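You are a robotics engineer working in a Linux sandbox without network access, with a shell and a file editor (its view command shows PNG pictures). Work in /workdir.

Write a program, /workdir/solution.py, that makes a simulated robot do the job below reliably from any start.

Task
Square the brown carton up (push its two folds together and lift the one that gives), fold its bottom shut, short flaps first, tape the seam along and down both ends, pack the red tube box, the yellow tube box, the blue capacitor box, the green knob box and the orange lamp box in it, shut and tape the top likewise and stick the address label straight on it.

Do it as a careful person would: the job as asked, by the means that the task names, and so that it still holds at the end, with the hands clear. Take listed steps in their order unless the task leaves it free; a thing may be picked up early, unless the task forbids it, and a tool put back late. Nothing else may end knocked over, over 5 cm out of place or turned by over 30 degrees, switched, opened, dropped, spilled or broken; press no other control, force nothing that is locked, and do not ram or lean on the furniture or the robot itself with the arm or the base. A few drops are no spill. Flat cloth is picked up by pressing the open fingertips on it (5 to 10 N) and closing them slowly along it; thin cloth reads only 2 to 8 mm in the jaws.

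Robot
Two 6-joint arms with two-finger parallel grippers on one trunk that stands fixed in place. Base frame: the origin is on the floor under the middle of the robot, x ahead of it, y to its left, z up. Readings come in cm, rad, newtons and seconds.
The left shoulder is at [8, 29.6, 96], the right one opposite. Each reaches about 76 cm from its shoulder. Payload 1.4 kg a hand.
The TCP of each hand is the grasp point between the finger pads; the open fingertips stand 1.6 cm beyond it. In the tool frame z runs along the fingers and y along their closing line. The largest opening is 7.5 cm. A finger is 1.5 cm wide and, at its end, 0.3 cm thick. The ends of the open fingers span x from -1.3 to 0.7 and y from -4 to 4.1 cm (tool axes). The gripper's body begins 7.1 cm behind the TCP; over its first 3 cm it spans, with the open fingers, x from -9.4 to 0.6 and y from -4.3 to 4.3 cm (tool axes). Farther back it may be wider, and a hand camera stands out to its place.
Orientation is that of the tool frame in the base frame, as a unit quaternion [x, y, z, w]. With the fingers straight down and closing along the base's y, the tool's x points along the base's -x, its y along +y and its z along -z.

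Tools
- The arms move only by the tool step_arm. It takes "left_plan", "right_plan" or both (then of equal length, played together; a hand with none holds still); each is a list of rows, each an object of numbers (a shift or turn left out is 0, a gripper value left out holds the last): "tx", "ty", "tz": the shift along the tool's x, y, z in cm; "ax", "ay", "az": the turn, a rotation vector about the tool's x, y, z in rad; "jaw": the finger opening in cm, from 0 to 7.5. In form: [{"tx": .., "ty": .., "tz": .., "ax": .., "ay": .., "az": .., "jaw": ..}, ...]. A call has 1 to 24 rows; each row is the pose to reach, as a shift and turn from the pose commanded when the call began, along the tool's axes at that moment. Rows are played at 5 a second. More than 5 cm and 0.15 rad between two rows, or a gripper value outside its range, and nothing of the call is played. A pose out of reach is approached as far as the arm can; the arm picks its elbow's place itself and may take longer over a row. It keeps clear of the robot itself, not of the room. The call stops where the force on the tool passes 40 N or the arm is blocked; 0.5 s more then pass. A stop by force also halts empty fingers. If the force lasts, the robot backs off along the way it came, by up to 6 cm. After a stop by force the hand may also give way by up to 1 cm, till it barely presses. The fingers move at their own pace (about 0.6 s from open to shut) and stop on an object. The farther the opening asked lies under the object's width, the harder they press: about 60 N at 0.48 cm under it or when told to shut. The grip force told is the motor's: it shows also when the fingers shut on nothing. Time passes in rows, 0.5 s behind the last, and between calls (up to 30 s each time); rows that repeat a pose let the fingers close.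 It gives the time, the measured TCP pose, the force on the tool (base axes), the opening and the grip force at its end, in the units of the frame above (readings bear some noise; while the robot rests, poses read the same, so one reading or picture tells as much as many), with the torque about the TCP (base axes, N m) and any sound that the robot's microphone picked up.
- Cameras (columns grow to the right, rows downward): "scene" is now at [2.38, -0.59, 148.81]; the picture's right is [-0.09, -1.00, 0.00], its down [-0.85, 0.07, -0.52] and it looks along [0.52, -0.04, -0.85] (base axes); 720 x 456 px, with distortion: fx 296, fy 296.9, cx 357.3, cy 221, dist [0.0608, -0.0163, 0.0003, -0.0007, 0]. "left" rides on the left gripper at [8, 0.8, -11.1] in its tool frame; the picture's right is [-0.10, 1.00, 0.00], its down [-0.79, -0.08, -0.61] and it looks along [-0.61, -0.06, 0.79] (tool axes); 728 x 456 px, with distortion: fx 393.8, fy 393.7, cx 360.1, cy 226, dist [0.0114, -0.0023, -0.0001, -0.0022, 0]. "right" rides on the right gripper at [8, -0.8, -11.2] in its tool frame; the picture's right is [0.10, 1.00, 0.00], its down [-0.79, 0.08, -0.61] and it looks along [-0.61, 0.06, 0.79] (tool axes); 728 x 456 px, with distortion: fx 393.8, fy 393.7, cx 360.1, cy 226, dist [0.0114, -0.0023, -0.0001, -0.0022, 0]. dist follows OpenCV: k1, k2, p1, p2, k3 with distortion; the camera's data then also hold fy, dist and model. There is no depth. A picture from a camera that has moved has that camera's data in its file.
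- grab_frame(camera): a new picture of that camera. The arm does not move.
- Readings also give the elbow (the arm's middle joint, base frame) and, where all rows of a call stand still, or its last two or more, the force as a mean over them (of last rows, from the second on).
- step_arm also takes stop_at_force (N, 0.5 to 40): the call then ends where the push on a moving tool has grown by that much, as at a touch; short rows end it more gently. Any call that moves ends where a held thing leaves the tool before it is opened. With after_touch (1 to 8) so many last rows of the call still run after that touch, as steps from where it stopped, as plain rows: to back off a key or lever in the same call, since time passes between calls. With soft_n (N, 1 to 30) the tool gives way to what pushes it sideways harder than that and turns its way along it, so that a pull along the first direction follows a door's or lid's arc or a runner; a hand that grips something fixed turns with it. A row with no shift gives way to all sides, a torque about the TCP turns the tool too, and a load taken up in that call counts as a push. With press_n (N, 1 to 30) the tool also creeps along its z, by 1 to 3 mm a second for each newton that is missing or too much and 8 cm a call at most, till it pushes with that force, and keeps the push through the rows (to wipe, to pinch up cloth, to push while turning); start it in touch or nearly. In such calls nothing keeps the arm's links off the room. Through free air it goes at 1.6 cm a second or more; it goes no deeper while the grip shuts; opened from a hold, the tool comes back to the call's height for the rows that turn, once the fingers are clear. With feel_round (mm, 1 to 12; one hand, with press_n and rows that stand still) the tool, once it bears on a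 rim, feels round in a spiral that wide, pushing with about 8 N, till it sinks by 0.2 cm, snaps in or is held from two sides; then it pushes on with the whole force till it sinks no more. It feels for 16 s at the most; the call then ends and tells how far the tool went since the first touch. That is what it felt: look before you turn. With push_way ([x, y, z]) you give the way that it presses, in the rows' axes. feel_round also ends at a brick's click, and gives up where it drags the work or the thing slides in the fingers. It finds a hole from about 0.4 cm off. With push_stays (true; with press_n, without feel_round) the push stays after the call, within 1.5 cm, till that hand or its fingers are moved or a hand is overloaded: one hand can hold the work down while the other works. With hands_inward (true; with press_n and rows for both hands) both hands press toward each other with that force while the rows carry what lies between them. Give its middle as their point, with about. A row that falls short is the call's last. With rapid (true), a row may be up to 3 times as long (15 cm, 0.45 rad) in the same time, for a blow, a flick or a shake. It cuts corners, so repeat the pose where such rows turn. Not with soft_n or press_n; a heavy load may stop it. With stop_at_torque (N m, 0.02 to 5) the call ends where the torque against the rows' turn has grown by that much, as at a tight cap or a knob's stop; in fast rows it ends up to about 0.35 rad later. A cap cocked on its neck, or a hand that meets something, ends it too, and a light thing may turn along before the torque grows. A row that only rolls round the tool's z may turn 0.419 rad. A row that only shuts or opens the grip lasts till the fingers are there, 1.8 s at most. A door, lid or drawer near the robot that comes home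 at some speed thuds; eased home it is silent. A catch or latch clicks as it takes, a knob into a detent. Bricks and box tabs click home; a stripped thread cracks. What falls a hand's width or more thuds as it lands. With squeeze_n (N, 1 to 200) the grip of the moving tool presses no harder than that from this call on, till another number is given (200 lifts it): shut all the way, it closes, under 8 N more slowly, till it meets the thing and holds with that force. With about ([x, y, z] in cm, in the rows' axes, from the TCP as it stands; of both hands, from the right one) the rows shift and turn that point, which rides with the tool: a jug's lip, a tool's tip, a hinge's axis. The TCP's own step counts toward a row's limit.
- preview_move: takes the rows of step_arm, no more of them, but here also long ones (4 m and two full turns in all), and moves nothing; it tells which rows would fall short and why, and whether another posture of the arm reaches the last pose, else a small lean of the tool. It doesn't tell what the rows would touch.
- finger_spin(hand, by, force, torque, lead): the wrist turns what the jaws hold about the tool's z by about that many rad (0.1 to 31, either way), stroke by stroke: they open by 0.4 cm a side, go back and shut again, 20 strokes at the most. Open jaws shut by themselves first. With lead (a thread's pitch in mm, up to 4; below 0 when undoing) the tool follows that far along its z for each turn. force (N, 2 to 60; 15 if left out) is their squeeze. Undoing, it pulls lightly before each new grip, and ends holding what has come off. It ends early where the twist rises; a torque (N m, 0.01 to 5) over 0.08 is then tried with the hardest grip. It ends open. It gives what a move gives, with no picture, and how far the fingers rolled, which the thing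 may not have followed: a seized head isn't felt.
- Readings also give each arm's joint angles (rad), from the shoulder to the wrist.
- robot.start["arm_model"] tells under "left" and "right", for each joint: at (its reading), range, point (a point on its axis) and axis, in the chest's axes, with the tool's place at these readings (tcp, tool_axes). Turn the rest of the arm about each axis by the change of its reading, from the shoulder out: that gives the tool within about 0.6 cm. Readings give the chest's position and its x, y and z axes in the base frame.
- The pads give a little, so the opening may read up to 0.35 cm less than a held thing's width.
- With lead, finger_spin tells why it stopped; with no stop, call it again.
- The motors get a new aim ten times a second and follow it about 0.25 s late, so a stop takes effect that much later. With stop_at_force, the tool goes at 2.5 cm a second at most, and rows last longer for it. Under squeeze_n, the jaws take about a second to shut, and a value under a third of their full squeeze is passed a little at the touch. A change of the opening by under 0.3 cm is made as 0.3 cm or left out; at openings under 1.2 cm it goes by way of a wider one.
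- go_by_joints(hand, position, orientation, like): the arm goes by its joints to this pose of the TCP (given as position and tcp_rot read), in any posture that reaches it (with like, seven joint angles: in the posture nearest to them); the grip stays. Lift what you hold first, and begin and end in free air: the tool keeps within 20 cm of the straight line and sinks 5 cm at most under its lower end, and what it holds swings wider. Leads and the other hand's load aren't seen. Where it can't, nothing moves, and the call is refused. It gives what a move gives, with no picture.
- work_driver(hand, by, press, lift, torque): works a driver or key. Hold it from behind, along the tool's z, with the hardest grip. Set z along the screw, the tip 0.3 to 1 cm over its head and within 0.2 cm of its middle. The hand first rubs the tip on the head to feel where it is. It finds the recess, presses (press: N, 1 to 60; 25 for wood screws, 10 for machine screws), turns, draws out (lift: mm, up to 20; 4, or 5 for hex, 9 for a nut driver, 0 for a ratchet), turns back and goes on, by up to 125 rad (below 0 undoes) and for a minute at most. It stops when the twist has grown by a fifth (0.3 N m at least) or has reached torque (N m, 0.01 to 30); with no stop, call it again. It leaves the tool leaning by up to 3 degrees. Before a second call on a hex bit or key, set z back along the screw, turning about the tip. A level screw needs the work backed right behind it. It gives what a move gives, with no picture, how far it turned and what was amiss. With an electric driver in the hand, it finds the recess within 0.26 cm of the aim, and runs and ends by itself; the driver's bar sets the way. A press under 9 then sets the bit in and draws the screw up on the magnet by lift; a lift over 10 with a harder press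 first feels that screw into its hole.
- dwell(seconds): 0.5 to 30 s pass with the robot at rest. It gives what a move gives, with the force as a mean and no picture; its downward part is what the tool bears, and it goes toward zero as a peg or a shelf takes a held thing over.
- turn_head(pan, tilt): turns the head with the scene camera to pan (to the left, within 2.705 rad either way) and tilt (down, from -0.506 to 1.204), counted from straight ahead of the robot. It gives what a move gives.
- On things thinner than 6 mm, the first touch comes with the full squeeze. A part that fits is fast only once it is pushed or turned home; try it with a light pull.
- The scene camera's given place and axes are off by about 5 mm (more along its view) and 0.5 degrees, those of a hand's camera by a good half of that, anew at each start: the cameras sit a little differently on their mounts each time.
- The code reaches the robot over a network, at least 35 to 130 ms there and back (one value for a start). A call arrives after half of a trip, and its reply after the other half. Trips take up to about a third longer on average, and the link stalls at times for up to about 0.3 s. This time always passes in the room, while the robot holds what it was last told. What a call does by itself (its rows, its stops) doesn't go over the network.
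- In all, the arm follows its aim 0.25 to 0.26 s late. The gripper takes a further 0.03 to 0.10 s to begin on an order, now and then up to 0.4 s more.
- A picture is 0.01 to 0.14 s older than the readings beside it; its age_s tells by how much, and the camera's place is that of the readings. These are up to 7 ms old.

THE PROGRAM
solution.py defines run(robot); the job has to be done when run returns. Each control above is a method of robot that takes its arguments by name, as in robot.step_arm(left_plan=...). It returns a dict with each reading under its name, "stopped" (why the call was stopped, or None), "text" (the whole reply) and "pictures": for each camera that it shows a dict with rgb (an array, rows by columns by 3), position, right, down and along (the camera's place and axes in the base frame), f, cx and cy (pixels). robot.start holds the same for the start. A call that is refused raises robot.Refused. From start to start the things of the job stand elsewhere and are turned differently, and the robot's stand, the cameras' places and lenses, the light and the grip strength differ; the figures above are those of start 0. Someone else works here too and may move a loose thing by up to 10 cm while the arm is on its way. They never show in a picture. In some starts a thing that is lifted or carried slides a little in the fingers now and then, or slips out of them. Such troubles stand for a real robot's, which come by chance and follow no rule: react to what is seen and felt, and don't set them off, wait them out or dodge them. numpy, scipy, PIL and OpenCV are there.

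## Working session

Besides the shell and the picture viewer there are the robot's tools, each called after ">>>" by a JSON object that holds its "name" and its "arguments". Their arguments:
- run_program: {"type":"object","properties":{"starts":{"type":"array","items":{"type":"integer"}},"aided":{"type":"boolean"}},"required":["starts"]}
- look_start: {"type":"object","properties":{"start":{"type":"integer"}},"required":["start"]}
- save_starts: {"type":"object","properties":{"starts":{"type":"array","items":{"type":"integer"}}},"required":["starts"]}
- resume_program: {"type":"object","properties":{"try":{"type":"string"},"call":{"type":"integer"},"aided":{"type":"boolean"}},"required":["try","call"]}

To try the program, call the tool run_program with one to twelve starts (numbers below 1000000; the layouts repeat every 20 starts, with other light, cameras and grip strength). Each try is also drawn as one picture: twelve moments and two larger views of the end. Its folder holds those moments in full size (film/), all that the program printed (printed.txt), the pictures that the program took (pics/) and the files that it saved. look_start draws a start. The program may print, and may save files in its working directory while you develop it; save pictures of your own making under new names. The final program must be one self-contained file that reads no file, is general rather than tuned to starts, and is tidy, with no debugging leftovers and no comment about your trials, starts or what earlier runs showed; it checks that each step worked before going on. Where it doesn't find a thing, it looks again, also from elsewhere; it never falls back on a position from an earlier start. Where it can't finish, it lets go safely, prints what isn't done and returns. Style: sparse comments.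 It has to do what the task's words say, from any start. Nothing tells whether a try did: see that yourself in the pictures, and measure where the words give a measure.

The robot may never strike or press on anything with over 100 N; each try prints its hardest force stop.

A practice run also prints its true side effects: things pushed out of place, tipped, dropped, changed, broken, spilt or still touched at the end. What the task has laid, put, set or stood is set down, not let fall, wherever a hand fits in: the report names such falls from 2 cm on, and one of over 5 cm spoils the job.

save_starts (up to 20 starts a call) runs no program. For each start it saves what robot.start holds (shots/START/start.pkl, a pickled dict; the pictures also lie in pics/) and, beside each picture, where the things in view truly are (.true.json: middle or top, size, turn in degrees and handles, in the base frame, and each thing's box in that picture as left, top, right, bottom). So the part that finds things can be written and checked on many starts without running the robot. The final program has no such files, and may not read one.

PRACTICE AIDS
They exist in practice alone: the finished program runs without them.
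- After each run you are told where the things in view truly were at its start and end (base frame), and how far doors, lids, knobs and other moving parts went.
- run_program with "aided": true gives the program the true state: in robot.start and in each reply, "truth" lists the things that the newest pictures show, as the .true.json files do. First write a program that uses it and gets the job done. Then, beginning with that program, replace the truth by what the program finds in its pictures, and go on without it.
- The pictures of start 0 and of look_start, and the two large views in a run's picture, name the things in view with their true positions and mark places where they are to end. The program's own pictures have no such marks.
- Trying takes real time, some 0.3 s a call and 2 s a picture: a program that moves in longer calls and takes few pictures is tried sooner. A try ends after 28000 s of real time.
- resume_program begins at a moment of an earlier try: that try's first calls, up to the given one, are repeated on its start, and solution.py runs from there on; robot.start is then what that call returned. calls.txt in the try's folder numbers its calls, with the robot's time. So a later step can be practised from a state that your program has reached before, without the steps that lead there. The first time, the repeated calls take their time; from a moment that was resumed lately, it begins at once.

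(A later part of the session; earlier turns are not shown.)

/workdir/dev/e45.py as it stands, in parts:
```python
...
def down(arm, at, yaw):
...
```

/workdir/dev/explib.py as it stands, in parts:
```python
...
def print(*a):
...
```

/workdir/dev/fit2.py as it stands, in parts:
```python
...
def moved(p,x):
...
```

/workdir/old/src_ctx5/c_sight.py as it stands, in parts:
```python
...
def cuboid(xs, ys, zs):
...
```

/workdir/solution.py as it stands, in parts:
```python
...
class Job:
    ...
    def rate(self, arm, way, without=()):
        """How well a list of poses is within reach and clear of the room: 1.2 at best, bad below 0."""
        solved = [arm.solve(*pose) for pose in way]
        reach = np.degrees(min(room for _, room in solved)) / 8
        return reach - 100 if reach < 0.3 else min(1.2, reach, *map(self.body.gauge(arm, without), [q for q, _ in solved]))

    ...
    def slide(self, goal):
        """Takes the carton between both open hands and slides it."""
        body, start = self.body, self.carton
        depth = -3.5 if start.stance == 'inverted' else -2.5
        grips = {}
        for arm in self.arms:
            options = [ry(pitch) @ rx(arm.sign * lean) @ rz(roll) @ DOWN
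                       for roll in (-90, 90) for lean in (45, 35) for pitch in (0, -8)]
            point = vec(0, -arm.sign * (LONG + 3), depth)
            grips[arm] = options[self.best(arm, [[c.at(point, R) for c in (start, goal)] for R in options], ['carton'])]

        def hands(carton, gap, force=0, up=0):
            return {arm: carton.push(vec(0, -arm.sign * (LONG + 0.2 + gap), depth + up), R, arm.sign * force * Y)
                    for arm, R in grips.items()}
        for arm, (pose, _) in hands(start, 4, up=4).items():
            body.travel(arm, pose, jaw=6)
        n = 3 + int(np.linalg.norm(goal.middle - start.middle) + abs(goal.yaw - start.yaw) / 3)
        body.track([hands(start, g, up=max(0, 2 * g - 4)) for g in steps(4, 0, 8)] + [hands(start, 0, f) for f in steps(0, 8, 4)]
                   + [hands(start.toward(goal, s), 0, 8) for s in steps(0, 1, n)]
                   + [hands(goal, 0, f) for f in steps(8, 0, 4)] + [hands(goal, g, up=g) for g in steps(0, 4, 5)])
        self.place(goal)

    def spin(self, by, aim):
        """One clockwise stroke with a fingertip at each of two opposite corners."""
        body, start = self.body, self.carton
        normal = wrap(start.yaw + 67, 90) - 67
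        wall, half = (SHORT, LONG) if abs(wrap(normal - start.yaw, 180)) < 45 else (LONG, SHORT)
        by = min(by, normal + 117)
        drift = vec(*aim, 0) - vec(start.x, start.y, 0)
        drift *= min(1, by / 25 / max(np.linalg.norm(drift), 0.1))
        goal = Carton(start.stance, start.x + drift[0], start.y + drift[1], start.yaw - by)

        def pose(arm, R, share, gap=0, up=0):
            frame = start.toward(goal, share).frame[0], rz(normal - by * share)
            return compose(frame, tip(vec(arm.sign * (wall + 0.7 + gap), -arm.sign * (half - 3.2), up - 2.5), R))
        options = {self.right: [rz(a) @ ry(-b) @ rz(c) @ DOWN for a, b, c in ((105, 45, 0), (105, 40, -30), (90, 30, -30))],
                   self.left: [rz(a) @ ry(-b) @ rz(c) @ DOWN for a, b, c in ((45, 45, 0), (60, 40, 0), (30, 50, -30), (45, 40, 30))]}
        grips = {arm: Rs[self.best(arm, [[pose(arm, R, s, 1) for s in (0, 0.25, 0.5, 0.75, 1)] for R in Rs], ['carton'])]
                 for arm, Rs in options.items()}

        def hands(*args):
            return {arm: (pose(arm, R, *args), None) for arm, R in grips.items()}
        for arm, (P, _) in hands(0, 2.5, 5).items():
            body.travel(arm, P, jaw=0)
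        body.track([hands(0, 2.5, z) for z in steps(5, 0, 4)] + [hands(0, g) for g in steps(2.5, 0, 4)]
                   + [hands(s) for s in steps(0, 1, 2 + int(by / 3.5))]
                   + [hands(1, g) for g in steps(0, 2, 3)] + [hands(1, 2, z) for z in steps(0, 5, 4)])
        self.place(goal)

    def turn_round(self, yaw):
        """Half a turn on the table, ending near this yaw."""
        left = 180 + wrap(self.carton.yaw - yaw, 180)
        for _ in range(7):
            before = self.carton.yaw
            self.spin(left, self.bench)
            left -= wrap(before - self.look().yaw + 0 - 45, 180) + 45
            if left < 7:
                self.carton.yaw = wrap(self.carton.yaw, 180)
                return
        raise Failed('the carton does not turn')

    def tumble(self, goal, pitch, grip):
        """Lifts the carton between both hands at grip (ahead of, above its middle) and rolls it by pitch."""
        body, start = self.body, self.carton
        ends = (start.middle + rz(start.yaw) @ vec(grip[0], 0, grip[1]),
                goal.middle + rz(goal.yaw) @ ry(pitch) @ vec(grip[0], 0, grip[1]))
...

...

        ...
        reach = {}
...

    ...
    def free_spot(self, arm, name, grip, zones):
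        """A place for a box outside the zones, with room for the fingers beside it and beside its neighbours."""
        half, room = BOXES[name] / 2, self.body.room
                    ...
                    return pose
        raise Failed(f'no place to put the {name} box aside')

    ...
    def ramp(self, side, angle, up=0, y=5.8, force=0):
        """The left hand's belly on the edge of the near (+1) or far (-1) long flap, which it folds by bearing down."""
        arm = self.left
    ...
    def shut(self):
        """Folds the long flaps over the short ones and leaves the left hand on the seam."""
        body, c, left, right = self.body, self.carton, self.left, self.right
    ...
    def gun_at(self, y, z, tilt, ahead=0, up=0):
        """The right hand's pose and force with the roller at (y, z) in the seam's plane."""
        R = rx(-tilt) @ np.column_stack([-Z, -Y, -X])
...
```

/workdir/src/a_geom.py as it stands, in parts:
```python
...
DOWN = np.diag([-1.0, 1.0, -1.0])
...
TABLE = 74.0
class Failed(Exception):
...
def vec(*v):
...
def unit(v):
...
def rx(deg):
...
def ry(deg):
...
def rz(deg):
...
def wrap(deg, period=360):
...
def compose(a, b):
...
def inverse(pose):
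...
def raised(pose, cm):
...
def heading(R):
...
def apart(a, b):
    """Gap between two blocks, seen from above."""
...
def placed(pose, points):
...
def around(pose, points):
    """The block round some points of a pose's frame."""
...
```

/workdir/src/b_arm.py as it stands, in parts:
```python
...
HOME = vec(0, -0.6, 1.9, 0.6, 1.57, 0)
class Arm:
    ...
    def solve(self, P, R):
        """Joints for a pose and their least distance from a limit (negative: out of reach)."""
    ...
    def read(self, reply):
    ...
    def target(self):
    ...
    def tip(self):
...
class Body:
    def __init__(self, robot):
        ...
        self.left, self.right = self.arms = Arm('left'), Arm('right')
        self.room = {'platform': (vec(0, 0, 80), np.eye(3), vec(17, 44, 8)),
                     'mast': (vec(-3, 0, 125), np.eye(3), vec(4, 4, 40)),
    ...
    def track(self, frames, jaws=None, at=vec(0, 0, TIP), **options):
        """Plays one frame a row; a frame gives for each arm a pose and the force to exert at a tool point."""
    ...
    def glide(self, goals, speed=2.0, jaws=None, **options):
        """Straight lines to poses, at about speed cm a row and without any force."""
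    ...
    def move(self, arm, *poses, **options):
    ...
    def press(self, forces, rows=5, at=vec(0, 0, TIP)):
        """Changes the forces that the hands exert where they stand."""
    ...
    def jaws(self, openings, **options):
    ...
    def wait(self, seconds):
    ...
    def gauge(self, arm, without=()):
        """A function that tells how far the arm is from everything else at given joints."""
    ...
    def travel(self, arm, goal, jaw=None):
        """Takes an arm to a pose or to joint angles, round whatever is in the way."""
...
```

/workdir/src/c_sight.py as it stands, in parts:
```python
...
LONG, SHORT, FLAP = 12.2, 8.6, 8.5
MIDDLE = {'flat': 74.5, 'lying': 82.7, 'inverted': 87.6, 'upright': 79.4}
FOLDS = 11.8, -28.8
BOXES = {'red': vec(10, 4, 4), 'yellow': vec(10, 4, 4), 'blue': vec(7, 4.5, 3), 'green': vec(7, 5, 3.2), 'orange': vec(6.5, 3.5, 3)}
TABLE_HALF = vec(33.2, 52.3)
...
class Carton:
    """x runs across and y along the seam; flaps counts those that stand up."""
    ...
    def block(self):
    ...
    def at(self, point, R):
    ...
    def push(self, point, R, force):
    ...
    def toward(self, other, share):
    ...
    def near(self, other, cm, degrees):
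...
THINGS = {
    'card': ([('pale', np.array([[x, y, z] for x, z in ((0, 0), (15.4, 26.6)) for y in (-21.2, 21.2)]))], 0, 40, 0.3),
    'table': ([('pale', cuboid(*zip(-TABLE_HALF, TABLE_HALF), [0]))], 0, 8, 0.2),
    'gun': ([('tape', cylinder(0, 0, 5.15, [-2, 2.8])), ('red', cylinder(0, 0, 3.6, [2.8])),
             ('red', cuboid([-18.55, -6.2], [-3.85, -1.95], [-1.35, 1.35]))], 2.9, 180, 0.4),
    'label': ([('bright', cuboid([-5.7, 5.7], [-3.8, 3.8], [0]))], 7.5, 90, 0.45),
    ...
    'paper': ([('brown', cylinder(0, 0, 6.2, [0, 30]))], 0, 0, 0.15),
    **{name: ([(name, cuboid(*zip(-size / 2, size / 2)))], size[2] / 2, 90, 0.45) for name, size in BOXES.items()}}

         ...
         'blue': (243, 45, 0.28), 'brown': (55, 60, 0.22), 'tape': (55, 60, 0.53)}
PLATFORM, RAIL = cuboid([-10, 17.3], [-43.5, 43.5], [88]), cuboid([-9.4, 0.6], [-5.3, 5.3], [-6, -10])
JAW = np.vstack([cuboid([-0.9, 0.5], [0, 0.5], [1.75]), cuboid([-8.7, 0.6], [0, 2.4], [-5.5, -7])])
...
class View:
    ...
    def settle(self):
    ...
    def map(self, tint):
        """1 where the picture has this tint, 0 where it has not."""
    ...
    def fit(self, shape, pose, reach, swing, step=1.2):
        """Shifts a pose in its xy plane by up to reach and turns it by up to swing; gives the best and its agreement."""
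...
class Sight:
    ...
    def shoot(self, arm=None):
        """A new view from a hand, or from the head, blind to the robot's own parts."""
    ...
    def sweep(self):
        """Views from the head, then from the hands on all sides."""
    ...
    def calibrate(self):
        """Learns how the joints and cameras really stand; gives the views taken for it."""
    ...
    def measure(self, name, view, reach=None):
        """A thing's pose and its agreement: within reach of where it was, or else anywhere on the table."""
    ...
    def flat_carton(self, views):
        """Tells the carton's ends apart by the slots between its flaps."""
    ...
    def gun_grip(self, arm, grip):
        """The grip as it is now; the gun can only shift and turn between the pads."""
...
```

View /workdir/tmp/m.png

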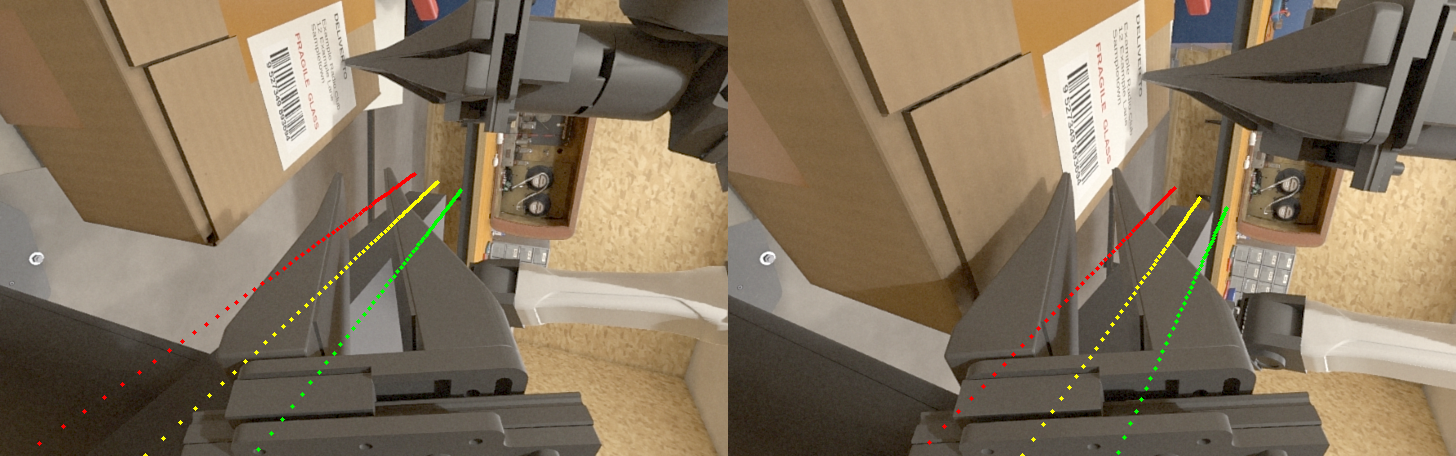

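```bash
cd /workdir
python3 - <<'E'
s=open('src/b_arm.py').read()
s=s.replace("'platform': (vec(0, 0, 80), np.eye(3), vec(17, 44, 8))","'platform': (vec(0, 0, 80), np.eye(3), vec(17.5, 43.5, 6.3))")
open('src/b_arm.py','w').write(s)
s=open('src/c_sight.py').read()
s=s.replace("cuboid([-10, 17.3], [-43.5, 43.5], [88])","cuboid([-10, 17.7], [-43.5, 43.5], [82, 86.3])")
s=s.replace("size[2] / 2, 90, 0.45)","size[2] / 2, 90, 0.35)")
open('src/c_sight.py','w').write(s)
E
cat > src/d_job.py <<'E'


# ---------------------------------------------------------------- the job

FLOOR = TABLE + 0.8
SLOTS = {'red': (-2.4, 0), 'yellow': (3, 0), 'blue': (-2.5, 4), 'green': (3.2, 4), 'orange': (0.5, 0)}
ROLLER, GUN_WEIGHT = vec(10.35, -6.1, 0), vec(-0.8, -1, 0)
GUN_BALLS = np.array([[0, 0, 0, 5.6], [6.7, -4.8, 0, 2.8], [10.2, -5.4, 0, 3]] + [[x, -2.8, 0, 1.8] for x in (-17.5, -14.5, -11.5)])
TAPING_GRIP = vec(-7.7, -2.8, -0.4), ry(-15) @ rz(180) @ DOWN
TURNING_GRIP = vec(-9.3, -2.8, -0.3), ry(-20) @ DOWN
LABEL_GRIP = tip(vec(-3.7, 0, 0), ry(-65) @ rz(-90) @ DOWN)
LABEL_PLACE = -3.8
BULK = {'gun': cuboid([-18.8, 11.8], [-7.4, 5.3], [-2.9, 3.1]), 'paper': cuboid([-6.2, 6.2], [-6.2, 6.2], [0, 30]),
        'label': cuboid([-5.7, 5.7], [-3.8, 3.8], [-0.3, 0.3]), 'feeder': cuboid([-2.7, 12.6], [-5.3, 5.3], [-7.5, 1.5])}


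def standoff(pose):
    """Where a hand sees what it would take at this pose."""
    return compose(pose, (vec(1, 0, -9), np.eye(3)))


def approach(pose):
    return [standoff(pose), raised(pose, 3.5), pose]


class Job:
    def __init__(self, body, sight):
        self.body, self.sight = body, sight
        self.left, self.right = self.arms = body.arms
        self.room, self.poses = body.room, sight.poses
        self.unpacked = list(BOXES)
        self.carton = self.bench = self.edges = self.grip = self.gun_home = None

    # ---- getting about

    def rate(self, arm, way, without=()):
        """How well a list of poses is within reach and clear of the room: 1.2 at best, bad below 0."""
        solved = [arm.solve(*pose) for pose in way]
        reach = np.degrees(min(room for _, room in solved)) / 8
        return reach - 100 if reach < 0.3 else min(1.2, reach, *map(self.body.gauge(arm, without), [q for q, _ in solved]))

    def best(self, arm, options, way, without=()):
        """The option whose way rates best, the earlier of equals."""
        most, choice = -np.inf, None
        for k, option in enumerate(options):
            if most < 1.2 - 0.005 * k and (rating := self.rate(arm, way(option), without) - 0.005 * k) > most:
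                most, choice = rating, option
        return choice

    def rest(self, *arms):
        for arm in arms or self.arms:
            self.body.travel(arm, HOME)

    def recover(self):
        """Eases off, lifts the hands and takes them out of the way."""
        body = self.body
        for arm in self.arms:
            if arm.width < 0.8:
                arm.weight, arm.held = None, arm.held[:0]
            if np.abs(arm.goal - HOME).max() > 0.2:
                body.shift(arm, 8 * unit(Z - arm.target[1][:, 2]))
        self.rest()

    def attempt(self, action, *args, tries=3):
        for _ in range(tries - 1):
            try:
                return action(*args)
            except Failed as trouble:
                print(f'Trying again: {trouble}')
                self.recover()
        return action(*args)

    # ---- knowing the room

    def note(self, name, pose=None):
        """Keeps a thing's pose, also as an obstacle."""
        pose = self.poses[name] = pose or self.poses[name]
        if name == 'label':
            pose = self.poses[name] = pose[0], rz(wrap(heading(pose[1]), 180))
            self.room['feeder'] = around(pose, BULK['feeder'])
        self.room[name] = (*pose, BOXES[name] / 2) if name in BOXES else around(pose, BULK[name])
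        return pose

    def place(self, carton):
        self.carton, self.room['carton'] = carton, carton.block
        self.poses['carton'], self.sight.shapes['carton'] = carton.base, carton.shape

    def survey(self):
        body, room = self.body, self.room
        unknown = {'far': block(98, 0, 0, 50, 80, 31), 'low': block(50, 0, 0, 50, 80, 12), 'wall': block(0, 94, 0, 100, 50, 90)}
        room.update(unknown)
        body.note(body.robot.turn_head(pan=0, tilt=0.98))
        self.rest()
        views = self.sight.calibrate()
        for name in THINGS:
            if not (self.sight.spot(name, views) or self.sight.spot(name, self.sight.sweep())):
                raise Failed(f'the {name} is nowhere to be seen')
        del room['far'], room['low']
        x, y, _ = self.poses['table'][0]
        self.edges = x - TABLE_HALF[0], y + TABLE_HALF[1], y - TABLE_HALF[1]
        room['wall'] = block(0, self.edges[1] + 50, 0, 100, 50, 90)
        room['card'] = *compose(self.poses['card'], (vec(7.7, 0, 13.3), ry(30))), vec(0.8, 21.4, 15.4)
        for name in ('gun', 'paper', 'label', *BOXES):
            self.note(name)
        self.place(self.sight.flat_carton(views))
        spots = [(x, y) for x in np.arange(41, 34, -1.0) for y in np.arange(0, -6, -1.0) if x > self.edges[0] + 10]
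        self.bench = max(spots, key=lambda s: min(self.leeway(block(*s, 0, 14, 12.6)), 1.5) + 0.05 * (s[0] + s[1]))

    def leeway(self, zone):
        """Distance of a zone from the things that have to stay where they are."""
        P, R, _ = self.room['card']
        card = P - 10 * R[:, 2], R, vec(0.8, 21.4, 5.4)
        return min(apart(zone, other) for other in (card, self.room['label'], self.room['feeder'], self.room['paper']))

    def search(self, name):
        self.rest()
        if not self.sight.spot(name, self.sight.sweep()):
            raise Failed(f'the {name} is nowhere to be seen')
        return self.note(name)

    def look(self, *arms):
        """Measures the carton, with the hands out of the way, and catches up with boxes that have moved."""
        self.rest(*arms)
        view = self.sight.shoot()
        for reach, swing in ((5, 20), (14, 60)):
            carton, score = self.sight.carton(view, self.carton, reach, swing)
            if score > 0.4:
                break
        else:
            raise Failed(f'the carton is not {self.carton.stance} as it should be')
        self.place(carton)
        for name in self.unpacked:
            pose, score = self.sight.measure(name, view, 12)
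            if score > 0.6 and np.linalg.norm(pose[0] - self.poses[name][0]) > 1.5:
                self.note(name, pose)
        return view

    def shows(self, view, carton):
        """Whether a view shows this state of the carton rather than the one last noted."""
        return self.sight.carton(view, carton)[1] > self.sight.carton(view, self.carton)[1]

    def reach_for(self, arm, name, grips, opening):
        """Looks at a thing from close by and brings the open hand round it; gives the grip taken."""
        body, without = self.body, [name, 'table'] + ['feeder'] * (name == 'label')
        for _ in range(5):
            before = self.poses[name]
            grip = self.best(arm, grips, lambda g: approach(compose(before, g)), without)
            body.travel(arm, standoff(compose(before, grip)), jaw=7)
            if not self.sight.spot(name, [self.sight.shoot(arm)], 12):
                self.search(name)
                continue
            P, R = self.poses[name]
            pose = self.note(name, (P, before[1] @ rz(wrap(heading(R) - heading(before[1]), 360 if name == 'gun' else 180))))
            if np.linalg.norm(P - before[0]) < 2 and pose[1][:, 0] @ before[1][:, 0] > 0.98:
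                break
        else:
            raise Failed(f'the {name} is not where it seemed to be')
        pose = compose(pose, grip)
        body.move(arm, (pose[0] - 4 * X @ self.poses[name][1].T, pose[1]) if name == 'label' else raised(pose, 3.5),
                  speed=1.5, jaws={arm: opening})
        body.settle(arm)
        body.move(arm, pose, speed=0.8)
        return grip

    def stroke(self, ways, force):
        """Sets closed fingertips down on something and draws it along lists of poses."""
        body = self.body
        for arm, way in ways.items():
            body.travel(arm, raised(way[0], 5), jaw=0)
        body.glide({arm: way[0] for arm, way in ways.items()}, speed=1)
        body.press({arm: -force * Z for arm in ways})
        rows = [[(b, force * (0.5 * unit(b[0] - a[0] + 1e-6) - Z)) for a, b in zip(way, way[1:])] for way in ways.values()]
        body.track([dict(zip(ways, row)) for row in zip(*rows)])
        body.press({arm: 0 * Z for arm in ways}, 4)
        body.glide({arm: raised(way[-1], 5) for arm, way in ways.items()})

    # ---- squaring up

    def flat_way(self, goal):
        """The flat carton's way to a goal: it turns about its middle before, while or after it shifts."""
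        start, middle = self.carton, sum(FOLDS) / 2 * Y
        ends = [placed(carton.base, middle) for carton in (start, goal)]
        n = 4 + int(np.linalg.norm(ends[1] - ends[0]) + abs(goal.yaw - start.yaw) / 3)
        ways = []
        for shifting, turning in (((0, 1), (0, 1)), ((0, 0.35), (0.25, 1)), ((0.5, 1), (0, 0.5))):
            ways.append([])
            for share in np.linspace(0, 1, n):
                yaw = np.interp(share, turning, (start.yaw, goal.yaw))
                x, y, _ = ends[0] + (ends[1] - ends[0]) * np.interp(share, shifting, (0, 1)) - rz(yaw) @ middle
                ways[-1].append(Carton('flat', x, y, yaw))
        return max(ways, key=lambda way: sum(min(self.leeway(carton.block), 1.5) for carton in way))

    def lay_out(self):
        """Clears the bench and draws the flat carton onto it."""
        x, y = self.bench
        while x > 32.5 and self.leeway(block(x, y + 4, 0, 13.6, 16.3)) < 0.7:
            x -= 0.5
        goal = Carton('flat', x, y, 0)
        for _ in range(4):
            way = self.flat_way(goal)
            self.make_room([(P, R, half + 1) for P, R, half in (carton.block for carton in way[::3] + [goal])] + [block(x, y - 30, 0, 7, 9)])
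            self.look()
            if self.carton.near(goal, 1, 2.5):
                return
            way = self.flat_way(goal)

            def poses(arm, point):
                points = [placed(carton.base, vec(*point, 1.1)) for carton in way]
                return [tip(P, rz(np.degrees(np.arctan2(*(P - arm.base)[1::-1]))) @ ry(-6) @ DOWN) for P in points]
            ways = {}
            for arm in self.arms:
                points = [(a, sum(FOLDS) / 2 - arm.sign * b) for b in (17, 14, 11, 8, 5) for a in (0, -10, 10)]
                ways[arm] = poses(arm, self.best(arm, points, lambda point: poses(arm, point)[::2], ['carton', 'table']))
            self.stroke(ways, 8)
            self.place(goal)
            self.look()
        raise Failed('the flat carton does not slide')

    def square_up(self):
        """Pushes the two folds together, lifts the right one and bends the corners past square, so that they stay."""
        body, left, right = self.body, self.left, self.right
        self.lay_out()
        c, (a, b) = self.carton, FOLDS
        W, grips = rz(c.yaw), {left: rx(-35) @ ry(-10) @ DOWN, right: rx(38) @ ry(-10) @ DOWN}

        def hand(arm, y, z, fy=0, fz=0):
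            return compose(c.base, tip(vec(0, y, z), grips[arm])), W @ vec(0, fy, fz)

        def arc(angle, fy=0, fz=0):
            return hand(right, y + 17 * (1 - np.cos(np.radians(angle))), z + 17 * np.sin(np.radians(angle)) - 0.6, fy, fz)
        body.travel(left, hand(left, a + 1.7, 6)[0], jaw=0)
        body.travel(right, hand(right, b - 1.7, 6)[0], jaw=0)
        body.track([{left: hand(left, a + 1.7, h), right: hand(right, b - 1.7, h)} for h in steps(6, 0.2, 7)])
        body.press({left: -3 * Z, right: -3 * Z}, 4)
        low, z = left.tip[2] - TABLE - 0.2, right.tip[2] - TABLE + 0.6
        body.glide({left: hand(left, a + 0.4, low)[0], right: hand(right, b - 1.7, z)[0]}, speed=0.4)
        body.settle(right)
        body.move(right, hand(right, b + 0.1, z)[0], speed=0.4)
        body.press({left: W @ vec(0, -6, -6), right: W @ vec(0, 6, 0)})
        y = placed(inverse(c.base), right.tip)[1]
        body.track([{right: hand(right, b + 0.1, z + h, 6)} for h in steps(0, 2, 5)])
        body.press({left: W @ vec(0, -14, -8), right: W @ vec(0, 14, 0)})
        frames = []
        for angle in steps(7.5, 85, 31):
            _, fy, fz = unit(vec(0, a, 0) - placed(inverse(c.base), arc(angle)[0][0])) * np.interp(angle, [8, 30], [14, 6])
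            frames.append({left: hand(left, a + 0.4, low, -fy, -4), right: arc(angle, fy, fz)})
        body.track(frames)
        body.press({left: W @ vec(0, -2, -4), right: W @ vec(0, 2.5, -8)})
        body.press({left: 0 * Z})
        self.place(Carton('lying', c.x, c.y, c.yaw))
        body.move(left, hand(left, a + 4, 4)[0], speed=0.7)
        body.move(left, hand(left, a + 10, 16)[0])
        self.rest(left)
        body.track([{right: arc(angle, force / 4 * (angle < 120), -force)} for angle, force in zip(steps(85, 150, 22), steps(9, 3.5, 22))])
        body.wait(4)
        body.track([{right: arc(angle)} for angle in steps(150, 50, 28)])
        body.shift(right, W @ vec(0, -5, 3), speed=0.8)
        self.rest()
        view = self.sight.shoot()
        if self.shows(view, c):
            self.place(c)
            raise Failed('the carton is still flat')
        self.look()

    # ---- moving the carton

    def slide(self, goal):
        """Takes the carton between both open hands and slides it."""
        body, start = self.body, self.carton
        depth = -3.5 if start.stance == 'inverted' else -2.5
        grips = {}
        for arm in self.arms:
            options = [ry(pitch) @ rx(arm.sign * lean) @ rz(roll) @ DOWN
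                       for roll in (-90, 90) for lean in (45, 35) for pitch in (0, -8)]
            point = vec(0, -arm.sign * (LONG + 3), depth)
            grips[arm] = self.best(arm, options, lambda R: [c.at(point, R) for c in (start, goal)], ['carton'])

        def hands(carton, gap, force=0, up=0):
            return {arm: carton.push(vec(0, -arm.sign * (LONG + 0.2 + gap), depth + up), R, arm.sign * force * Y)
                    for arm, R in grips.items()}
        for arm, (pose, _) in hands(start, 4, up=4).items():
            body.travel(arm, pose, jaw=6)
        n = 3 + int(np.linalg.norm(goal.middle - start.middle) + abs(goal.yaw - start.yaw) / 3)
        body.track([hands(start, g, up=max(0, 2 * g - 4)) for g in steps(4, 0, 8)] + [hands(start, 0, f) for f in steps(0, 8, 4)]
                   + [hands(start.toward(goal, s), 0, 8) for s in steps(0, 1, n)]
                   + [hands(goal, 0, f) for f in steps(8, 0, 4)] + [hands(goal, g, up=g) for g in steps(0, 4, 5)])
        self.place(goal)
        self.look()

    def bring(self, x, y, yaw, cm, degrees):
        goal = replace(self.carton, x=x, y=y, yaw=yaw)
        for _ in range(3):
            if not self.carton.near(goal, cm, degrees):
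                self.slide(goal)
        if not self.carton.near(goal, cm + 2, degrees + 5):
            raise Failed('the carton does not slide')

    def spin(self, by):
        """One clockwise stroke with a fingertip at each of two opposite corners."""
        body, start = self.body, self.carton
        normal = wrap(start.yaw + 67, 90) - 67
        if normal < -100:
            normal += 90
        wall, half = (SHORT, LONG) if abs(wrap(normal - start.yaw, 180)) < 45 else (LONG, SHORT)
        by = min(by, normal + 117)
        drift = vec(max(self.bench[0], 37), self.bench[1]) - start.middle[:2]
        drift *= min(1, by / 25 / max(np.linalg.norm(drift), 0.1))
        goal = replace(start, x=start.x + drift[0], y=start.y + drift[1], yaw=start.yaw - by)

        def pose(arm, R, share, gap=0, up=0):
            frame = start.toward(goal, share).frame[0], rz(normal - by * share)
            return compose(frame, tip(vec(arm.sign * (wall + 0.7 + gap), -arm.sign * (half - 3.2), up - 2.5), R))
        options = {self.right: [rz(a) @ ry(-b) @ rz(c) @ DOWN for a, b, c in ((105, 45, 0), (105, 40, -30), (90, 30, -30))],
                   self.left: [rz(a) @ ry(-b) @ rz(c) @ DOWN for a, b, c in ((45, 45, 0), (60, 40, 0), (30, 50, -30), (45, 40, 30))]}
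        grips = {arm: self.best(arm, Rs, lambda R: [pose(arm, R, s, 1) for s in np.linspace(0, 1, 5)], ['carton'])
                 for arm, Rs in options.items()}

        def hands(*args):
            return {arm: (pose(arm, R, *args), None) for arm, R in grips.items()}
        for arm, (P, _) in hands(0, 2.5, 5).items():
            body.travel(arm, P, jaw=0)
        body.track([hands(0, 2.5, z) for z in steps(5, 0, 4)] + [hands(0, g) for g in steps(2.5, 0, 4)]
                   + [hands(s) for s in steps(0, 1, 2 + int(by / 3.5))]
                   + [hands(1, g) for g in steps(0, 2, 3)] + [hands(1, 2, z) for z in steps(0, 5, 4)])
        self.place(goal)
        self.look()

    def turn_round(self):
        """Half a turn on the table, after which the carton's frame is turned back."""
        for _ in range(7):
            if self.carton.yaw < -165:
                self.place(replace(self.carton, yaw=self.carton.yaw + 180))
                return
            self.spin(self.carton.yaw + 182)
        raise Failed('the carton does not turn')

    def tumble(self, stance, flaps, pitch, grip):
        """Lifts the carton between both hands at grip (ahead of, above its middle) and rolls it by pitch."""
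        self.make_room()
        body, start, goal = self.body, self.carton, Carton(stance, *self.bench, 0, flaps)
        ends = (start.middle + rz(start.yaw) @ vec(grip[0], 0, grip[1]), goal.middle + ry(pitch) @ vec(grip[0], 0, grip[1]))
        high = max(ends[0][2], ends[1][2]) + (4.5 if 'inverted' in (start.stance, stance) else 4)

        def hands(way, share, gap=0, force=0, z=None, weight=0):
            carton = start.toward(goal, way)
            W = rz(carton.yaw)
            point = carton.middle + W @ ry(pitch * share) @ vec(grip[0], 0, grip[1])
            point[2] = (ends[int(share)][2] if z is None else z) + max(0, 2 * gap - 3)
            return {arm: (tip(point - arm.sign * (LONG + 0.2 + gap) * W[:, 1],
                              W @ ry(middle + pitch * (share - 0.5)) @ rx(arm.sign * (78 - 2 * gap)) @ rz(-arm.sign * 90) @ DOWN),
                          arm.sign * force * W[:, 1] + weight * Z) for arm in self.arms}

        def carried(s):
            return hands(np.interp(s, [0.04, 0.3], [0, 1]), np.interp(s, [0.12, 0.88], [0, 1]), 0, 10, weight=1.3,
                         z=np.interp(s, [0, 0.28, 0.72, 1], [ends[0][2], high, high, ends[1][2] + 1]))
        reach = {}
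        for middle in range(-42, -13, 4):
            reach[middle] = sum(min(arm.solve(*pose)[1] - 0.15, 0) for s in np.linspace(0, 1, 9) for arm, (pose, _) in carried(s).items())
        middle = max(reach, key=lambda m: reach[m] - 1e-4 * abs(m + 30))
        for arm, (pose, _) in hands(0, 0, 3.5).items():
            body.travel(arm, pose, jaw=4)
        body.track([hands(0, 0, g) for g in steps(3.5, 0, 10)] + [hands(0, 0, 0, f) for f in steps(0, 10, 6)])
        floor = ends[1][2] - 0.3
        body.track([carried(s) for s in steps(0, 1, 38)] + [hands(1, 1, 0, 10, floor + u, u) for u in steps(1.3, 0, 5)])
        body.track([hands(1, 1, 0, f, floor) for f in steps(10, 0, 5)] + [hands(1, 1, g) for g in steps(0, 3.5, 7)])
        self.place(goal)
        if self.shows(self.look(), start):
            self.place(start)
            self.look()
            raise Failed('the carton has not turned over')

    def turn_bottom_up(self):
        self.attempt(self.tumble, 'inverted', 4, 90, (0, 0))

    def stand_upright(self):
        self.attempt(self.tumble, 'lying', 0, -90, (0, -1.3))
        self.attempt(self.tumble, 'upright', 4, -90, (2.6, 2.5))

    # ---- boxes

    def arm_for(self, name):
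        return self.right if self.poses[name][0][1] < -12 else self.left

    def box_grips(self, name, tilts):
        size = BOXES[name]
        return [(rz(flip) @ vec(along, 0, 2.4 - size[2] / 2), rz(flip) @ ry(-tilt) @ DOWN)
                for tilt in tilts for along in (0, -size[0] / 5, size[0] / 5) for flip in (0, 180)]

    def room_to_grip(self, arm, name, pose, tilts):
        arm.width, width = min(BOXES[name][1] + 2.2, 7.5), arm.width
        rating = max(self.rate(arm, approach(compose(pose, grip)), [name, 'table']) for grip in self.box_grips(name, tilts))
        arm.width = width
        return rating

    def draw_out(self, arm, name, tilts):
        """Draws a box by its top to where the fingers fit round it."""
        P, R, half = self.room[name]
        others = [solid for k, solid in self.room.items() if k not in (name, 'table', 'platform')]
        shifts = [d * rz(a) @ X for d in (3, 6, 9) for a in range(0, 360, 30)]
        shifts = [s for s in shifts if all(apart((P + k * s, R, half), other) > 0.3 for k in (0.5, 1) for other in others)]
        shift = max(shifts, default=None, key=lambda s: self.room_to_grip(arm, name, (P + s, R), tilts) - 0.02 * np.linalg.norm(s))
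        if shift is None:
            return

        def way(G):
            return [tip(P + half[2] * Z + k * shift, G) for k in np.linspace(0, 1, 10)]
        self.body.jaws({arm: 0})
        options = [rz(a) @ rx(lean) @ DOWN for lean in (0, 15, -15, 30, -30) for a in range(-120, 121, 30)]
        self.stroke({arm: way(self.best(arm, options, lambda G: [raised(way(G)[0], 5)] + way(G)[::3], [name]))}, 4)
        self.note(name, (P + shift, R))

    def pick(self, arm, name, tilts):
        """Takes a box by its sides with the fingers leaning along it; gives the grip."""
        body, size = self.body, BOXES[name]
        if self.room_to_grip(arm, name, self.poses[name], tilts) < -0.3:
            self.draw_out(arm, name, tilts)
        opening = min(size[1] + 2.2, 7.5)
        body.jaws({arm: opening})
        grip = self.reach_for(arm, name, self.box_grips(name, tilts), opening)
        body.jaws({arm: 0}, squeeze_n=14)
        if abs(arm.width - size[1] + 0.15) > 0.6:
            body.jaws({arm: opening})
            raise Failed(f'the fingers missed the {name} box')
        P, R = inverse(grip)
        arm.held = np.array([[*(P + R[:, 0] * x), 3] for x in np.linspace(-1, 1, 3) * (size[0] / 2 - 1.5)])
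        del self.room[name]
        body.shift(arm, 7 * Z, speed=1.2)
        return grip if grip[1][0, 0] < 0 else compose((0 * Z, rz(180)), grip)

    def release(self, arm, name, by):
        if arm.width < BOXES[name][1] - 1:
            raise Failed(f'the {name} box slipped out')
        self.body.jaws({arm: min(arm.width + by, 7.5)})
        arm.held = arm.held[:0]

    def free_spot(self, arm, name, grip, zones):
        """A place for a box outside the zones, with room for the fingers beside it and beside its neighbours."""
        half, (near, left, right) = BOXES[name] / 2, self.edges
        others = zones + [(P, R, h + vec(1, 3, 0) * (k in BOXES) + 2 * (k == 'gun'))
                          for k, (P, R, h) in self.room.items() if k not in ('table', 'platform')]
        spots = []
        for x in np.arange(max(near, 22) + 3, 64, 2):
            for y in np.arange(right + 3, -14, 2) if arm is self.right else np.arange(left - 3, 10, -2):
                for yaw in (0, 90, 45, 135):
                    P, R, _ = spot = block(x, y, yaw, *half[:2], 2 * half[2])
                    if x - np.abs(R[0]) @ half > near and right < y - np.abs(R[1]) @ half and y + np.abs(R[1]) @ half < left:
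                        gap = min(apart(spot, other) for other in others)
                        if gap > 0:
                            spots.append((min(gap, 1.5) + 0.02 * abs(y) - 0.03 * abs(x - 40), P, R))
        poses = [(P, R @ rz(flip)) for _, P, R in sorted(spots, key=lambda s: -s[0]) for flip in (0, 180)]
        arm.width, width = min(arm.width + 2.2, 7.5), arm.width
        pose = next((pose for least in (0.9, 0.4, 0) for pose in poses
                     if self.rate(arm, approach(compose(pose, grip)) + [raised(compose(pose, grip), 8)], ['table']) > least), None)
        arm.width = width
        if not pose:
            raise Failed(f'no place to put the {name} box aside')
        return pose

    def put_aside(self, name, zones):
        body, arm = self.body, self.arm_for(name)
        grip = self.pick(arm, name, (25, 15, 0))
        pose = self.free_spot(arm, name, grip, zones)
        body.travel(arm, raised(compose(pose, grip), 7))
        body.move(arm, raised(compose(pose, grip), 2), speed=1.2)
        body.settle(arm)
        body.move(arm, compose(pose, grip), speed=0.5)
        self.release(arm, name, 2)
        body.shift(arm, 8 * Z)
        self.note(name, pose)

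    def make_room(self, more=()):
        """Puts aside the boxes that stand where the carton and the hands will be."""
        x, y = self.bench
        zones = [block(x, y, 0, 17.5, 17.5), block(x + 2, y, 0, 9.5, 34), *more]
        for name in sorted(self.unpacked, key=lambda n: -abs(self.poses[n][0][1])):
            if min(apart(self.note(name) + (BOXES[name] / 2,), zone) for zone in zones) < -0.7:
                self.attempt(self.put_aside, name, zones)
        self.rest()

    def pack_box(self, name):
        body, c, arm, size = self.body, self.carton, self.arm_for(name), BOXES[name]
        self.rest(self.right if arm is self.left else self.left)
        (along, _, up), G = self.pick(arm, name, (25, 15))
        x, level = SLOTS[name]
        y = min(1 + 0.165 * np.degrees(np.arcsin(G[0, 2])), 11.1 - size[0] / 2 + along)
        R = rz(c.yaw + arm.sign * 90) @ G
        P = vec(c.x, c.y, FLOOR + level + size[2] / 2 + up) + rz(c.yaw) @ vec(x, arm.sign * y, 0)
        above, inside = (vec(P[0], P[1], 100), ry(-20) @ R), (vec(P[0], P[1], 90), R)
        body.travel(arm, above)
        body.move(arm, inside, speed=1.2)
        body.settle(arm)
        body.move(arm, (P + 2 * Z, R), speed=1.2)
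        body.move(arm, (P, R), speed=0.5)
        self.release(arm, name, 1)
        body.move(arm, inside, above, speed=1.5)
        self.unpacked.remove(name)

    def pack(self):
        for name in BOXES:
            self.attempt(self.pack_box, name)
        self.look()

    # ---- flaps

    def bend_short_flaps(self):
        """Creases both short flaps inward, far enough that they stay low."""
        self.bring(*self.bench, 0, 3, 6)
        body, c = self.body, self.carton
        angles = (130, 130) if c.stance == 'inverted' else (125, 102)

        def hand(arm, a, out):
            s, k = np.sin(np.radians(a)), np.cos(np.radians(a))
            return c.at(vec(0, -arm.sign * (LONG - 0.1 - 6.5 * s + (0.4 + out) * k), 6.5 * k + (0.4 + out) * s - 0.35),
                        ry(-5) @ rx(arm.sign * np.interp(a, [0, 90], [60, 35])) @ rz(arm.sign * 90) @ DOWN)

        def hands(a, out=0):
            return {arm: (hand(arm, min(a, most), out), None) for arm, most in zip(self.arms, angles)}
        for arm, (pose, _) in hands(0, 4).items():
            body.travel(arm, pose, jaw=0)
        body.track([hands(a) for a in steps(-25, max(angles), 25)])
        body.wait(12)
        body.track([hands(a) for a in steps(max(angles), 65, 8)] + [hands(65, out) for out in steps(0, 7, 4)])
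        self.place(replace(c, flaps=2))
        if self.shows(self.look(), c):
            self.place(replace(self.carton, flaps=4))
            raise Failed('the short flaps still stand')

    def ramp(self, side, angle, up=0, y=5.8, force=0):
        """The left hand's belly on the edge of the near (+1) or far (-1) long flap, which it folds by bearing down."""
        arm = self.left
        R = (arm.hand(85, np.interp(angle, [10, 50, 90], [42, 58, 72]), -90) if side > 0
             else arm.hand(90, 70, np.interp(angle, [20, 60], [62, 72])))
        edge = R @ vec(-7.8, -2.1 * np.sign(R[2, 1]), -7.1)
        a = np.radians(angle)
        slope = min(np.arctan2(edge[2], side * edge[0]), np.pi / 2 - a)
        point = vec(side * (FLAP * np.sin(a) - SHORT - 3.2 * np.cos(slope)), y, FLAP * np.cos(a) + 0.2 + up - 3.2 * np.sin(slope))
        way = vec(side * np.sin(slope) * np.interp(angle, [20, 50], [1, 0.3]), 0, -np.cos(slope))
        return self.carton.push(point, R, force * 4.4 / np.sin(slope + max(a, 0.175)) * way)

    def fold(self, side, first, last):
        self.body.track([{self.left: self.ramp(side, a, force=min(1, 0.3 + a / 14))}
                         for a in np.linspace(first, last, int((last - first) / 4) + 1)])

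    def shut(self):
        """Folds the long flaps over the short ones and leaves the left hand on the seam."""
        self.bring(max(self.bench[0] - 1.5, 37), min(self.bench[1], -3), 19, 2.5, 5)
        body, c, left, right = self.body, self.carton, self.left, self.right
        R = ry(-5) @ rx(42) @ rz(-90) @ DOWN
        body.travel(left, self.ramp(-1, 0, 4, y=16)[0], jaw=0)
        body.travel(right, c.at(vec(-2.5, -6, 10), R), jaw=0)
        body.move(right, c.at(vec(-3, 6.5, 7), R))
        body.track([{right: c.push(vec(-3, 6.5, z), R, -np.interp(z, [-0.8, 3], [3.5, 0]) * Z)} for z in steps(7, -0.8, 10)])
        body.move(left, self.ramp(-1, 0, 3)[0], self.ramp(-1, 0, 0.3)[0], speed=1.2)
        self.fold(-1, 0, 52)
        body.move(right, c.at(vec(-3.5, 6.5, 2.5), R), c.at(vec(-3.5, -15, 4), ry(-8) @ R))
        self.fold(-1, 52, 90)
        R = right.hand(70, 50)
        body.move(right, c.at(vec(3, -6, 4), R))
        body.track([{right: c.push(vec(3, -6, z), R, -np.interp(z, [0.4, 2], [10, 0]) * Z)} for z in steps(4, 0.4, 7)])
        body.move(left, self.ramp(-1, 90, 3)[0], self.ramp(-1, 90, 5, y=16)[0])
        body.travel(left, self.ramp(1, 0, 3, y=16)[0])
        body.move(left, self.ramp(1, 0, 3)[0], self.ramp(1, 0, 0.3)[0], speed=1.2)
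        self.fold(1, 0, 90)
        self.hold()
        body.shift(right, vec(0, -5, 6), speed=1.2)
        self.place(replace(c, flaps=0))
        if left.tip[2] > c.frame[0][2] + 1.8:
            raise Failed('the long flaps do not shut')
        self.look(right)

    def hold(self):
        self.body.press({self.left: -13 * Z}, at=vec(-3.5, 0, -1.5))

    def hold_again(self):
        self.body.travel(self.left, self.ramp(1, 90, 6, y=12)[0], jaw=0)
        self.body.move(self.left, self.ramp(1, 90, 2)[0], self.ramp(1, 90)[0], speed=1.2)
        self.hold()

    def let_go(self):
        self.body.press({self.left: 0 * Z}, 3, at=vec(-3.5, 0, -1.5))
        self.body.shift(self.left, rz(self.carton.yaw) @ vec(0, 3, 4))

    # ---- tape

    def take_gun(self, grip):
        body, arm = self.body, self.right
        body.jaws({arm: 4.6})
        self.reach_for(arm, 'gun', [grip], 4.6)
        self.gun_home = self.gun_home or self.poses['gun']
        body.jaws({arm: 0}, squeeze_n=200)
        if not 1.5 < arm.width < 2.7:
            body.jaws({arm: 4.6})
            raise Failed('the fingers missed the tape gun')
        del self.room['gun']
        self.hold_gun(grip)
        body.shift(arm, 8 * Z, speed=1.2)

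    def hold_gun(self, grip):
        P, R = inverse(grip)
        self.grip = grip
        self.right.weight = 4 * Z, P + R @ GUN_WEIGHT
        self.right.held = np.c_[P + GUN_BALLS[:, :3] @ R.T, GUN_BALLS[:, 3]]

    def check_gun(self):
        grip, score = self.sight.gun_grip(self.right, self.grip)
        if self.right.width < 1.5:
            raise Failed('the tape gun slipped out')
        if score > 0.15:
            self.hold_gun(grip)

    def lay_gun(self, gun):
        body, arm = self.body, self.right
        body.travel(arm, raised(compose(gun, self.grip), 8))
        self.check_gun()
        pose = compose(gun, self.grip)
        body.move(arm, raised(pose, 1.5), speed=1.2)
        body.settle(arm)
        body.move(arm, pose, speed=0.5)
        arm.weight, arm.held = None, arm.held[:0]
        body.move(arm, pose)
        body.jaws({arm: 4.6})
        body.shift(arm, 8 * Z)
        self.note('gun', gun)

    def park_gun(self):
        """Lays the gun beside the bench, turned so that the hand can take it for taping."""
        x, y = self.bench
        others = [block(x, y, 0, 17.5, 17.5), block(x + 2, y, 0, 9.5, 33)] + [self.room[k] for k in ('card', *self.unpacked)]
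        spots = [(vec(a, b, TABLE + THINGS['gun'][1]), rz(yaw)) for a in range(46, 62, 2)
                 for b in np.arange(self.edges[2] + 5, -36, 1.5) for yaw in (55, 65, 75)]

        def merit(spot):
            balls = [(P, np.eye(3), vec(r, r, r) * 0.9) for P, r in zip(placed(spot, GUN_BALLS[:, :3]), GUN_BALLS[:, 3])]
            reach = min(self.right.solve(*pose)[1] for grip in (TURNING_GRIP, TAPING_GRIP) for pose in approach(compose(spot, grip)))
            return (min(2, *(apart(ball, other) for ball in balls for other in others)) + 15 * min(reach, 0.15)
                    - 0.03 * np.linalg.norm(spot[0][:2] - (52, -43)) - 0.01 * abs(heading(spot[1]) - 65))
        spot = max(spots, key=merit)
        self.take_gun(TURNING_GRIP)
        self.lay_gun(spot)

    def return_gun(self):
        self.take_gun(TURNING_GRIP)
        self.lay_gun(self.gun_home)
        if np.linalg.norm(self.search('gun')[0] - self.gun_home[0]) > 2.5:
            raise Failed('the tape gun is not back in its place')

    def gun_at(self, y, z, tilt, ahead=0, up=0):
        """The right hand's pose and force with the roller at (y, z) in the seam's plane."""
        R = rx(-tilt) @ np.column_stack([-Z, -Y, -X])
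        gun = compose(self.carton.frame, (vec(0, y, z + 0.2) - R @ ROLLER, R))
        return compose(gun, self.grip), rz(self.carton.yaw) @ vec(0, ahead, up)

    def roll(self, start, *legs):
        """Moves the roller; tells whether tape was heard coming off the roll."""
        points = [start]
        for point, rows in legs:
            points += steps(points[-1], point, rows)
        self.body.heard = ''
        self.body.track([{self.right: self.gun_at(*p)} for p in points[1:]], at=compose(inverse(self.grip), (ROLLER, DOWN))[0])
        return 'rip' in self.body.heard

    def strip(self):
        """Tape from halfway up the right end, over the edge and past the middle of the seam, which the left hand holds."""
        body, wall, park = self.body, -LONG - 1.2, self.poses['gun']
        self.take_gun(TAPING_GRIP)
        body.travel(self.right, self.gun_at(wall - 5, -4, 0)[0])
        self.check_gun()
        body.move(self.right, self.gun_at(wall - 1.5, -5.5, 5)[0], speed=1)
        body.settle(self.right)
        on_end = self.roll((wall - 1.5, -5.5, 5, 0, 0), ((wall, -5.5, 5, 0, 0), 4), ((wall, -5.5, 5, 7.5, 0), 6),
                           ((wall, -5, 5, 7, 1), 2), ((wall, -1.2, 5, 6.5, 1), 7))
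        self.roll((wall, -1.2, 5, 6.5, 1), ((wall, -0.8, 5, 1, 0), 4), ((wall, 1.7, 5, 0, 0), 5), ((wall + 2.2, 1.7, 10, 0, 0), 4))
        on_top = self.roll((wall + 2.2, 1.7, 10, 0, 0), ((wall + 2.4, 1.2, 12, 0.5, -8.5), 5), ((wall + 4, 1.2, 15, 1.3, -8.5), 3),
                           ((1, 1.2, 15, 1.3, -8.5), 14))
        self.let_go()
        self.rest(self.left)
        self.roll((1, 1.2, 15, 1.3, -8.5), ((4, 1.2, 15, 1.3, -8.5), 5), ((4, 1.2, 15, 0, 0), 4), ((4, 4, 10, 0, 0), 3), ((-10, 12, 0, 0, 0), 8))
        self.lay_gun(park)
        self.look()
        if not (on_end and on_top):
            raise Failed('the tape did not take')

    def seal(self):
        """Shuts the flaps and tapes the seam from both ends."""
        self.attempt(self.bend_short_flaps)
        self.shut()
        self.strip()
        self.turn_round()
        self.bring(*self.bench, 0, 3, 8)
        self.hold_again()
        self.strip()

    # ---- label

    def stick_label(self):
        body, left, right = self.body, self.left, self.right
        self.look()
        c, x = self.carton, LABEL_PLACE
        self.reach_for(left, 'label', [LABEL_GRIP], 3.5)
        body.jaws({left: 0}, squeeze_n=200)
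        for by, speed in (((0, 0, 2), 0.4), ((-1, 0, 3), 0.5), ((-3, 0, 4), 0.7), ((-6, 0, 4), 1)):
            body.shift(left, self.poses['label'][1] @ by, speed=speed)
        del self.room['label']

        def held(angle, up=0, back=0):
            a = np.radians(angle)
            return c.at(vec(x, 9.4 * np.cos(a) - 5.7 + back, 9.4 * np.sin(a) + up), rz(-90) @ LABEL_GRIP[1])
        left.held = np.array([[0, -1, 6, 4], [0, -2, 9, 4]])
        body.travel(left, held(37, 5))
        left.held = left.held[:0]
        body.move(left, held(37, 1), speed=1)
        body.settle(left)
        body.move(left, *(held(angle) for angle in (37, 30, 20, 10, 5)), speed=0.45)
        G = right.hand(70, 30)
        body.travel(right, c.at(vec(x, -4.3, 4), G), jaw=0)
        body.move(right, c.at(vec(x, -4.3, 0.3), G), speed=0.8)
        body.press({right: -8 * Z})
        body.move(left, held(5, 0.7), jaws={left: 1.5})
        body.move(left, held(5, 0.7, 4), speed=0.5)
        body.move(left, held(10, 4, 5), speed=1.5)
        H = left.hand(60, 35)
        body.travel(left, c.at(vec(4.5, 8.5, 4), H), jaw=0)
        body.move(left, c.at(vec(4.5, 8.5, 0.3), H), speed=1)
        body.press({left: -11 * Z})
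        for lane in (x, x - 2.4, x + 2.4):
            body.move(right, raised(right.target, 1.5), c.at(vec(lane, -5, 1.8), G))
            body.move(right, c.at(vec(lane, -5, 0.3), G), speed=0.8)
            body.press({right: -6 * Z}, 3)
            body.track([{right: c.push(vec(lane, y, 0.3), G, vec(0, 2, -6))} for y in steps(-5, 5.2, 12)])
            body.press({right: 0 * Z}, 3)
        body.press({left: 0 * Z}, 3)
        body.glide({arm: raised(arm.target, 5) for arm in self.arms})
        view = self.look()
        (_, R), score = view.fit(THINGS['label'][0], compose(self.carton.frame, (vec(x, 0, 0.2), rz(90))), 4, 30)
        if score < 0.4 or abs(wrap(heading(R) - self.carton.yaw - 90, 180)) > 5:
            raise Failed('the label is not straight on the carton')

    def steps(self):
        return [('look over the table', self.survey),
                ('lay the tape gun ready', lambda: self.attempt(self.park_gun)),
                ('square the carton up', lambda: self.attempt(self.square_up)),
                ('turn it bottom up', self.turn_bottom_up),
                ('shut and tape its bottom', self.seal),
                ('stand it upright', self.stand_upright),
                ('pack the boxes', self.pack),
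                ('shut and tape its top', self.seal),
                ('put the tape gun back', lambda: self.attempt(self.return_gun)),
                ('stick the label on', self.stick_label)]
E
cat > src/e_run.py <<'E'


def run(robot):
    body = Body(robot)
    job = Job(body, Sight(body))
    todo = job.steps()
    while todo:
        try:
            todo[0][1]()
        except (Failed, robot.Refused) as trouble:
            print(f'Stopped: {trouble}. Not done: {", ".join(what for what, _ in todo)}.')
            return job.give_up()
        todo.pop(0)
    print('Done.')
E
```

```text
(no output)
```

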